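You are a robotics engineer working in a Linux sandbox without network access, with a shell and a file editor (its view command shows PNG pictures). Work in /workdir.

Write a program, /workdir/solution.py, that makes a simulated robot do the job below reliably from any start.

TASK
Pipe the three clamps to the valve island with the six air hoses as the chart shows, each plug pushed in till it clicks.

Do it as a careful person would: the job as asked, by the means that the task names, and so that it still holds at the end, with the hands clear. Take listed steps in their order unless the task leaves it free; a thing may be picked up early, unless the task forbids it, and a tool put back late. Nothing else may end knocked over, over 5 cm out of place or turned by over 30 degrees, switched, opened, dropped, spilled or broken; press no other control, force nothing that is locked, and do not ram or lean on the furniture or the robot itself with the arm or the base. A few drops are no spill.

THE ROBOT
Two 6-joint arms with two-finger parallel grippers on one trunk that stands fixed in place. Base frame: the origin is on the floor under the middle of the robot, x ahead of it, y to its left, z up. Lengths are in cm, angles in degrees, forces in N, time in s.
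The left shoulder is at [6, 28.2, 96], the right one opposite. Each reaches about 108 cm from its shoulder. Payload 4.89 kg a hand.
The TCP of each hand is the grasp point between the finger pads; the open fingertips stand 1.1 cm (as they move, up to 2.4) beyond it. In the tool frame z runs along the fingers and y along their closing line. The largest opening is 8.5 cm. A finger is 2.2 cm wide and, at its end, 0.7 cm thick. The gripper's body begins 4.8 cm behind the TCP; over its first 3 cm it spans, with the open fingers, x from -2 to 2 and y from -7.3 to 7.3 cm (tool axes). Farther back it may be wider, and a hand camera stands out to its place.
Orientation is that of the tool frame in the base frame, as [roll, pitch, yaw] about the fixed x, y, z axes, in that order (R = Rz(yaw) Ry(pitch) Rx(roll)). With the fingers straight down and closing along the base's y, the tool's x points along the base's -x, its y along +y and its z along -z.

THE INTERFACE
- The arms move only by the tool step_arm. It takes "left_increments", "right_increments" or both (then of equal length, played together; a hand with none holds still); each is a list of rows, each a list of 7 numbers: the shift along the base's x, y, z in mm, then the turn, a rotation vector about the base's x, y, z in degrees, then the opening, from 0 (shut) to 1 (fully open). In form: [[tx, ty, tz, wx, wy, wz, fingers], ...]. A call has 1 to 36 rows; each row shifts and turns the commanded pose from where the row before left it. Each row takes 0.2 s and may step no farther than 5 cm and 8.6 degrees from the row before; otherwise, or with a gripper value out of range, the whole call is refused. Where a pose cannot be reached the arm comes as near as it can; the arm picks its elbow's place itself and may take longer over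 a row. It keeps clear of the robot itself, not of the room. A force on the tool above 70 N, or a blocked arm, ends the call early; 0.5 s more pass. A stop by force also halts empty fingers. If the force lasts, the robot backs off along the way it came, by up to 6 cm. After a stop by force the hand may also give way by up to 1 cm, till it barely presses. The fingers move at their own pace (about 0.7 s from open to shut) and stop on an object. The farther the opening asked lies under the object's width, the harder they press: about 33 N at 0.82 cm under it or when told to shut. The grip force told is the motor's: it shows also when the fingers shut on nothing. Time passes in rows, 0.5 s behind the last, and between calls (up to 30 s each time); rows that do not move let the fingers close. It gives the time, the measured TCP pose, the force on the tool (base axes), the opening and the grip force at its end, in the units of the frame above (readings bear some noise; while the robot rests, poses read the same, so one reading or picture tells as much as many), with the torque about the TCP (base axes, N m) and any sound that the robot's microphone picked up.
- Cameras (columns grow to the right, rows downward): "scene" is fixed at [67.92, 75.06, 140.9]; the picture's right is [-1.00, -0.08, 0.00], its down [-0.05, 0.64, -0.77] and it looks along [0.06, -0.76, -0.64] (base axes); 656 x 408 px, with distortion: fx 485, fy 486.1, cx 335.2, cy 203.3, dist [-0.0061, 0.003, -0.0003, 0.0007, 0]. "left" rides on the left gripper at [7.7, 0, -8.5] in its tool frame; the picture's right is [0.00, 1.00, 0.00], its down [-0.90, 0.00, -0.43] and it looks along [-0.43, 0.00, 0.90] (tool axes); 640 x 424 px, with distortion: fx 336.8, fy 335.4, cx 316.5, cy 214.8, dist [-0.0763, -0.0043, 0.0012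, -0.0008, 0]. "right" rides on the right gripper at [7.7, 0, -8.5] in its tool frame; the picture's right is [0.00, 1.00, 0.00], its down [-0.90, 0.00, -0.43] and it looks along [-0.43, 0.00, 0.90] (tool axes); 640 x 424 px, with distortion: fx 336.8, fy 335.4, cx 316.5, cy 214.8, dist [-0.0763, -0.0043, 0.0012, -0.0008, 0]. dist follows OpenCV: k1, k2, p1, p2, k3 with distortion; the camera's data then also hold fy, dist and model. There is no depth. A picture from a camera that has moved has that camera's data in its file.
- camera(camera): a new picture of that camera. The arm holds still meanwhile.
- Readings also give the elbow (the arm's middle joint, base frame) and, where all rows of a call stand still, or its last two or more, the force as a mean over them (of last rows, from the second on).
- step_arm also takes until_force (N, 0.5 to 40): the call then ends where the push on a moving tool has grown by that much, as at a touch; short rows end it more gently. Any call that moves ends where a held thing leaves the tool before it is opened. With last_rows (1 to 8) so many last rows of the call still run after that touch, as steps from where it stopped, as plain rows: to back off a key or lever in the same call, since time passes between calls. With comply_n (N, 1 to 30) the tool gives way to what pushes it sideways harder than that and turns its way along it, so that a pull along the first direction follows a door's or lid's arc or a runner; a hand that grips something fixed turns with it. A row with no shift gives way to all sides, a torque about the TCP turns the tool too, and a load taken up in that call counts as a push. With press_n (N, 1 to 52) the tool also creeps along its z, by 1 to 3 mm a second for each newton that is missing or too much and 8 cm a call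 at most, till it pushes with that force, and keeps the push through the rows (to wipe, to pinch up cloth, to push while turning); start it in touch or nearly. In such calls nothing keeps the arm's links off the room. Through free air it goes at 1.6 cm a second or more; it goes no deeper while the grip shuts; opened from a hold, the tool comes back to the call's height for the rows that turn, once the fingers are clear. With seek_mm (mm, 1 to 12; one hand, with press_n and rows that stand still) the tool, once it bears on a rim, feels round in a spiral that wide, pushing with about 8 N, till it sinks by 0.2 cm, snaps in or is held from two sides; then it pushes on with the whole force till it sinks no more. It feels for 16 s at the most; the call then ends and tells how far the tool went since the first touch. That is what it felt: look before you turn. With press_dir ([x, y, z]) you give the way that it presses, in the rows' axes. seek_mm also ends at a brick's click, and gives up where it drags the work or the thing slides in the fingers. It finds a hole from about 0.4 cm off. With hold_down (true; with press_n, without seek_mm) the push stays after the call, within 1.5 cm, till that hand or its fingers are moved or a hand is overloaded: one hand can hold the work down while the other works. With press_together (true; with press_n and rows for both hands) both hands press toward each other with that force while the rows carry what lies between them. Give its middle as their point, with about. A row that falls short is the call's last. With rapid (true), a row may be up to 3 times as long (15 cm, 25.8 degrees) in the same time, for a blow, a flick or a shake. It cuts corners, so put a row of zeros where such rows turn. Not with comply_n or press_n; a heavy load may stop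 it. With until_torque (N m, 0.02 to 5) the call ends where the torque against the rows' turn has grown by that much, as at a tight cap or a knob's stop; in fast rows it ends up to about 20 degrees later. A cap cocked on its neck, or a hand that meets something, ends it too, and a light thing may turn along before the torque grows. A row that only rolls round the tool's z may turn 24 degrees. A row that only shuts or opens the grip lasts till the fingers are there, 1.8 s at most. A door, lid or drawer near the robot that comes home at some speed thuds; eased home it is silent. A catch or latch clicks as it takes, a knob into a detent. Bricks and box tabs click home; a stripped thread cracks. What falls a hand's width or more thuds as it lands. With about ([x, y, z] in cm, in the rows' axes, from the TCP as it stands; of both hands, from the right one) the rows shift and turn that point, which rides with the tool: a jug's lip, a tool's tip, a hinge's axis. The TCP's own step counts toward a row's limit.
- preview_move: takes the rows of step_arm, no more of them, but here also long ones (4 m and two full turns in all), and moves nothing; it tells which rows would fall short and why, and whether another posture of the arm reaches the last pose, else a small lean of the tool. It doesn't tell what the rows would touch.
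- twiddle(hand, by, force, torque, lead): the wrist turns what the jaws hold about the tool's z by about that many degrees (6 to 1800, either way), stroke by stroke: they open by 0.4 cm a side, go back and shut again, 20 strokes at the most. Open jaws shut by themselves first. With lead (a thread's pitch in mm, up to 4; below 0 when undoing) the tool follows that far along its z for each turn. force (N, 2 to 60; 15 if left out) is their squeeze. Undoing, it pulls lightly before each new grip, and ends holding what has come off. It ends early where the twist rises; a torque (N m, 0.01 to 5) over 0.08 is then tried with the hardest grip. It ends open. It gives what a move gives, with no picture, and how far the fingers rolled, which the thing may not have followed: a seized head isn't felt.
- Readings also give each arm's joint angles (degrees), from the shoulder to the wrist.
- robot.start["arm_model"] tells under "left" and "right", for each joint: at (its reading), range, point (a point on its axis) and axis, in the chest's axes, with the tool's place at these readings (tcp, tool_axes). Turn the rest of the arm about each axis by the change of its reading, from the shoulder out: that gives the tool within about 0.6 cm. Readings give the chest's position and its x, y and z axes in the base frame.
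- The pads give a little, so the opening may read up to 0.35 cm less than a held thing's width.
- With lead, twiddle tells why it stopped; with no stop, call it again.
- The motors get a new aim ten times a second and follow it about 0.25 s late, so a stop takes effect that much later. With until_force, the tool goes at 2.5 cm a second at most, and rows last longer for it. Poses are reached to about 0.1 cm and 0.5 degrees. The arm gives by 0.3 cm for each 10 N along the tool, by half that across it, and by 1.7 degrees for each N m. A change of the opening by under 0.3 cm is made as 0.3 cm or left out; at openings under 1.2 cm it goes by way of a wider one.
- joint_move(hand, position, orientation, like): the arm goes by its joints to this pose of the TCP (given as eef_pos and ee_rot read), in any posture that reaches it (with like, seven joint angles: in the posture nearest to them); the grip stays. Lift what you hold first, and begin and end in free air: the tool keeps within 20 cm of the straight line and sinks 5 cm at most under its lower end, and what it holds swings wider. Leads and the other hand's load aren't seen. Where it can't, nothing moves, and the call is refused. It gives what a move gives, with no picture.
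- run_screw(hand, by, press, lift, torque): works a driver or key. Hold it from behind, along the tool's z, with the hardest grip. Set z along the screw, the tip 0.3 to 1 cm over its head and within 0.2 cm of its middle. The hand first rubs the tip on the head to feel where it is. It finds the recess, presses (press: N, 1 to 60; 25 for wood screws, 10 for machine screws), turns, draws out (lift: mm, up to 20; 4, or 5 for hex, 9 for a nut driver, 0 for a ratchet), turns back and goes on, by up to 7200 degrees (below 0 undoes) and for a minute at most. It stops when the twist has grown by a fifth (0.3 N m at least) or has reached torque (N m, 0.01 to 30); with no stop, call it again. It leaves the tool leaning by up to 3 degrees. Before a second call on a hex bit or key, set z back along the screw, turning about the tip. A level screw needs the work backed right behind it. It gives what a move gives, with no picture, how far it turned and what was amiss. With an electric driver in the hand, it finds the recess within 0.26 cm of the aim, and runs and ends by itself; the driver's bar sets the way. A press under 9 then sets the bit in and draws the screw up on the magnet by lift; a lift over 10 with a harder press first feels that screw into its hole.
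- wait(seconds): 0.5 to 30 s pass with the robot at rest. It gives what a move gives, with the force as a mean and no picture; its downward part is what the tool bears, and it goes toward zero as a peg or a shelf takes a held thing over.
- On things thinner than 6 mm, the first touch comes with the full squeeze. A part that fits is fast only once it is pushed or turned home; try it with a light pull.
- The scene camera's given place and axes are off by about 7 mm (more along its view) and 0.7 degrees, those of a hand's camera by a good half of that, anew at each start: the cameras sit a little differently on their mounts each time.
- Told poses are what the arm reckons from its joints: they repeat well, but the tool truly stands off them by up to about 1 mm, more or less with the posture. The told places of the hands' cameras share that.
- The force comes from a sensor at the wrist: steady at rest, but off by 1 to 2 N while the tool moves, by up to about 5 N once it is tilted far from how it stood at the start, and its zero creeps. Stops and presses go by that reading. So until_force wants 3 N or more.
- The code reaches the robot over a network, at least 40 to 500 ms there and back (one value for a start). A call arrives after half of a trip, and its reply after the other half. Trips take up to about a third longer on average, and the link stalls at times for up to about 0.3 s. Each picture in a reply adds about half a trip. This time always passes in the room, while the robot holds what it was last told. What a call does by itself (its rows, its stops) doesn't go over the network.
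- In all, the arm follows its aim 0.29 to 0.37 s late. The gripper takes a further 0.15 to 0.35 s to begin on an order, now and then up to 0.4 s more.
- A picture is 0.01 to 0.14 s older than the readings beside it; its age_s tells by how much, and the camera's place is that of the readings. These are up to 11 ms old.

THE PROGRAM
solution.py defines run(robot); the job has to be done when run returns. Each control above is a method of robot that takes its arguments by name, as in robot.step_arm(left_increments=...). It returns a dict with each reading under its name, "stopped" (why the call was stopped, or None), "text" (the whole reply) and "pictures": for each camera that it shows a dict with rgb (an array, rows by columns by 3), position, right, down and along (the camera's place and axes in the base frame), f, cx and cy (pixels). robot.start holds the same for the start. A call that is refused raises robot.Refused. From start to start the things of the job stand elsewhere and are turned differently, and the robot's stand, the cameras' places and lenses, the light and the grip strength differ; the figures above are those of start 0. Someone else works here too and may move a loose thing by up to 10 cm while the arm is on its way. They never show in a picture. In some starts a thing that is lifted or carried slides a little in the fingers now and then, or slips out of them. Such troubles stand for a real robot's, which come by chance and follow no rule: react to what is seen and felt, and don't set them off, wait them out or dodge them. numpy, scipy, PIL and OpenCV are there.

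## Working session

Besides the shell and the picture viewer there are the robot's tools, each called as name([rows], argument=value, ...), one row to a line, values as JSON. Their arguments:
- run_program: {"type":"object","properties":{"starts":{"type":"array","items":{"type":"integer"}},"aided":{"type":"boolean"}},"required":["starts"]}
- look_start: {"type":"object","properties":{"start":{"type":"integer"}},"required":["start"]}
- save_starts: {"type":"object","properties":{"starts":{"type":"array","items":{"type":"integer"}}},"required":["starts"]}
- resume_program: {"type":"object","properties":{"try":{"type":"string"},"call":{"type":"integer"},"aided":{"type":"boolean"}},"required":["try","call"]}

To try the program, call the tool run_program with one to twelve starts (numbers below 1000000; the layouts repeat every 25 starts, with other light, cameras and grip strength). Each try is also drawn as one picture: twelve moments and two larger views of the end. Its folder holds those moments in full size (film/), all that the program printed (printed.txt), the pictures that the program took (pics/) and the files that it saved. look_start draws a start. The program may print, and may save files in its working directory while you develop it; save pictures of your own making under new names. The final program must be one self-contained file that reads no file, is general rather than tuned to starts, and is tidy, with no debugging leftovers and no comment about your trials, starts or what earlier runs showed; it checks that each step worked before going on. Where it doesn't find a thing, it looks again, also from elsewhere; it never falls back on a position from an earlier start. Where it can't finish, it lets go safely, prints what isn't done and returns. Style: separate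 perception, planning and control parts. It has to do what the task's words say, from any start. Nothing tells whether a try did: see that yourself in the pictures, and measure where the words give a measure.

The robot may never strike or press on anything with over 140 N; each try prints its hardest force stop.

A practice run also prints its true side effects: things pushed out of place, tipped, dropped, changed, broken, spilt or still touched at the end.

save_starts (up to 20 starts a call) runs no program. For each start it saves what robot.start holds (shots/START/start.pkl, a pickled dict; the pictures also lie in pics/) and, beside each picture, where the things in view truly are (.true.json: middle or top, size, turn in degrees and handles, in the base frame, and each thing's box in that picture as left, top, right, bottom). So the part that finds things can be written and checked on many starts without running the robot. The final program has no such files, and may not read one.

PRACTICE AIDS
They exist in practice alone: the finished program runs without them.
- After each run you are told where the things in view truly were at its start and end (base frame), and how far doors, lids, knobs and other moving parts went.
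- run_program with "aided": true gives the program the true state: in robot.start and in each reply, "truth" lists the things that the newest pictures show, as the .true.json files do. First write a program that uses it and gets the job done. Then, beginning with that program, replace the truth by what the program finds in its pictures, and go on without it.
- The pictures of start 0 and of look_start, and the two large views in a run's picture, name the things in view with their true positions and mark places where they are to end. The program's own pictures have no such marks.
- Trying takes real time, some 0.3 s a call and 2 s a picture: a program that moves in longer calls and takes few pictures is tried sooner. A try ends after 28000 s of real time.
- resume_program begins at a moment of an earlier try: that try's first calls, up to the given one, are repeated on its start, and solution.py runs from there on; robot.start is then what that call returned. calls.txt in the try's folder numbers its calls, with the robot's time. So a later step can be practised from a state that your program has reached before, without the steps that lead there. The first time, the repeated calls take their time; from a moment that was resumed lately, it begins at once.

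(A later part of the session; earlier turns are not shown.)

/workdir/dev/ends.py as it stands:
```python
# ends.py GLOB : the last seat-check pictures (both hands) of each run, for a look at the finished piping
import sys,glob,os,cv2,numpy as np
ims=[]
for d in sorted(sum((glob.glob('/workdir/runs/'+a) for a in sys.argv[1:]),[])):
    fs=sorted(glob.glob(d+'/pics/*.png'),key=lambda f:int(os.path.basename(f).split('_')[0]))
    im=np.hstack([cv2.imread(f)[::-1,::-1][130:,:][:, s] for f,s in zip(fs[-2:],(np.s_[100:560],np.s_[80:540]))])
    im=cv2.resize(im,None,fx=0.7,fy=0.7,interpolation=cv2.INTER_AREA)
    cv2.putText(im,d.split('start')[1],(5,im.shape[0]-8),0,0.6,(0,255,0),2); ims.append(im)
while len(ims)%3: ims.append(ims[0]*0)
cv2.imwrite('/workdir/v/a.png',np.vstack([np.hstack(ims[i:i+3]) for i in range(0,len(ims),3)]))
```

```bash
cd /workdir && python3 dev/ends.py '045_*' && python3 -c "
import cv2
a=cv2.imread('v/a.png'); cv2.imwrite('v/b.png',cv2.resize(a[:,:a.shape[1]//3],None,fx=2,fy=2))" && cmp runs/045_start238/solution.py solution.py && echo same; grep -h "Looking again" runs/04[345]_*/printed.txt | sed 's/closed to.*//' | sort | uniq -c; grep -l "Looking again" runs/04[345]_*/printed.txt | wc -l; grep -l "slipped" runs/04[345]_*/printed.txt
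```

```text
same
      1 Looking again: a blue plug has slipped out of the fingers
      1 Looking again: a hose holds a blue plug back
      2 Looking again: a red plug did not go in
      2 Looking again: a red plug has slipped out of the fingers
      1 Looking again: something lies under the fingers
      2 Looking again: the fingers missed a blue plug and 
      1 Looking again: the fingers missed a red plug and 
7
runs/043_start200/printed.txt
runs/044_start223/printed.txt
```

View /workdir/v/b.png

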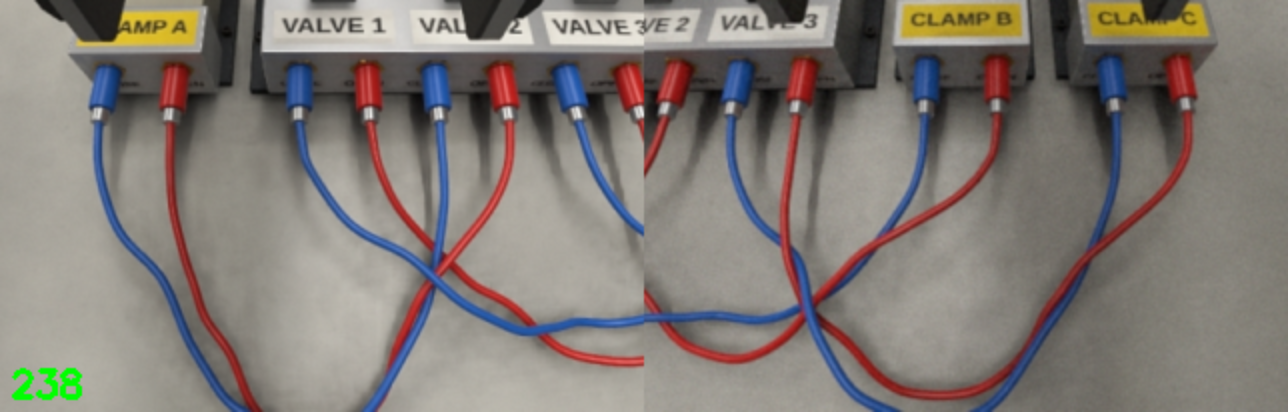

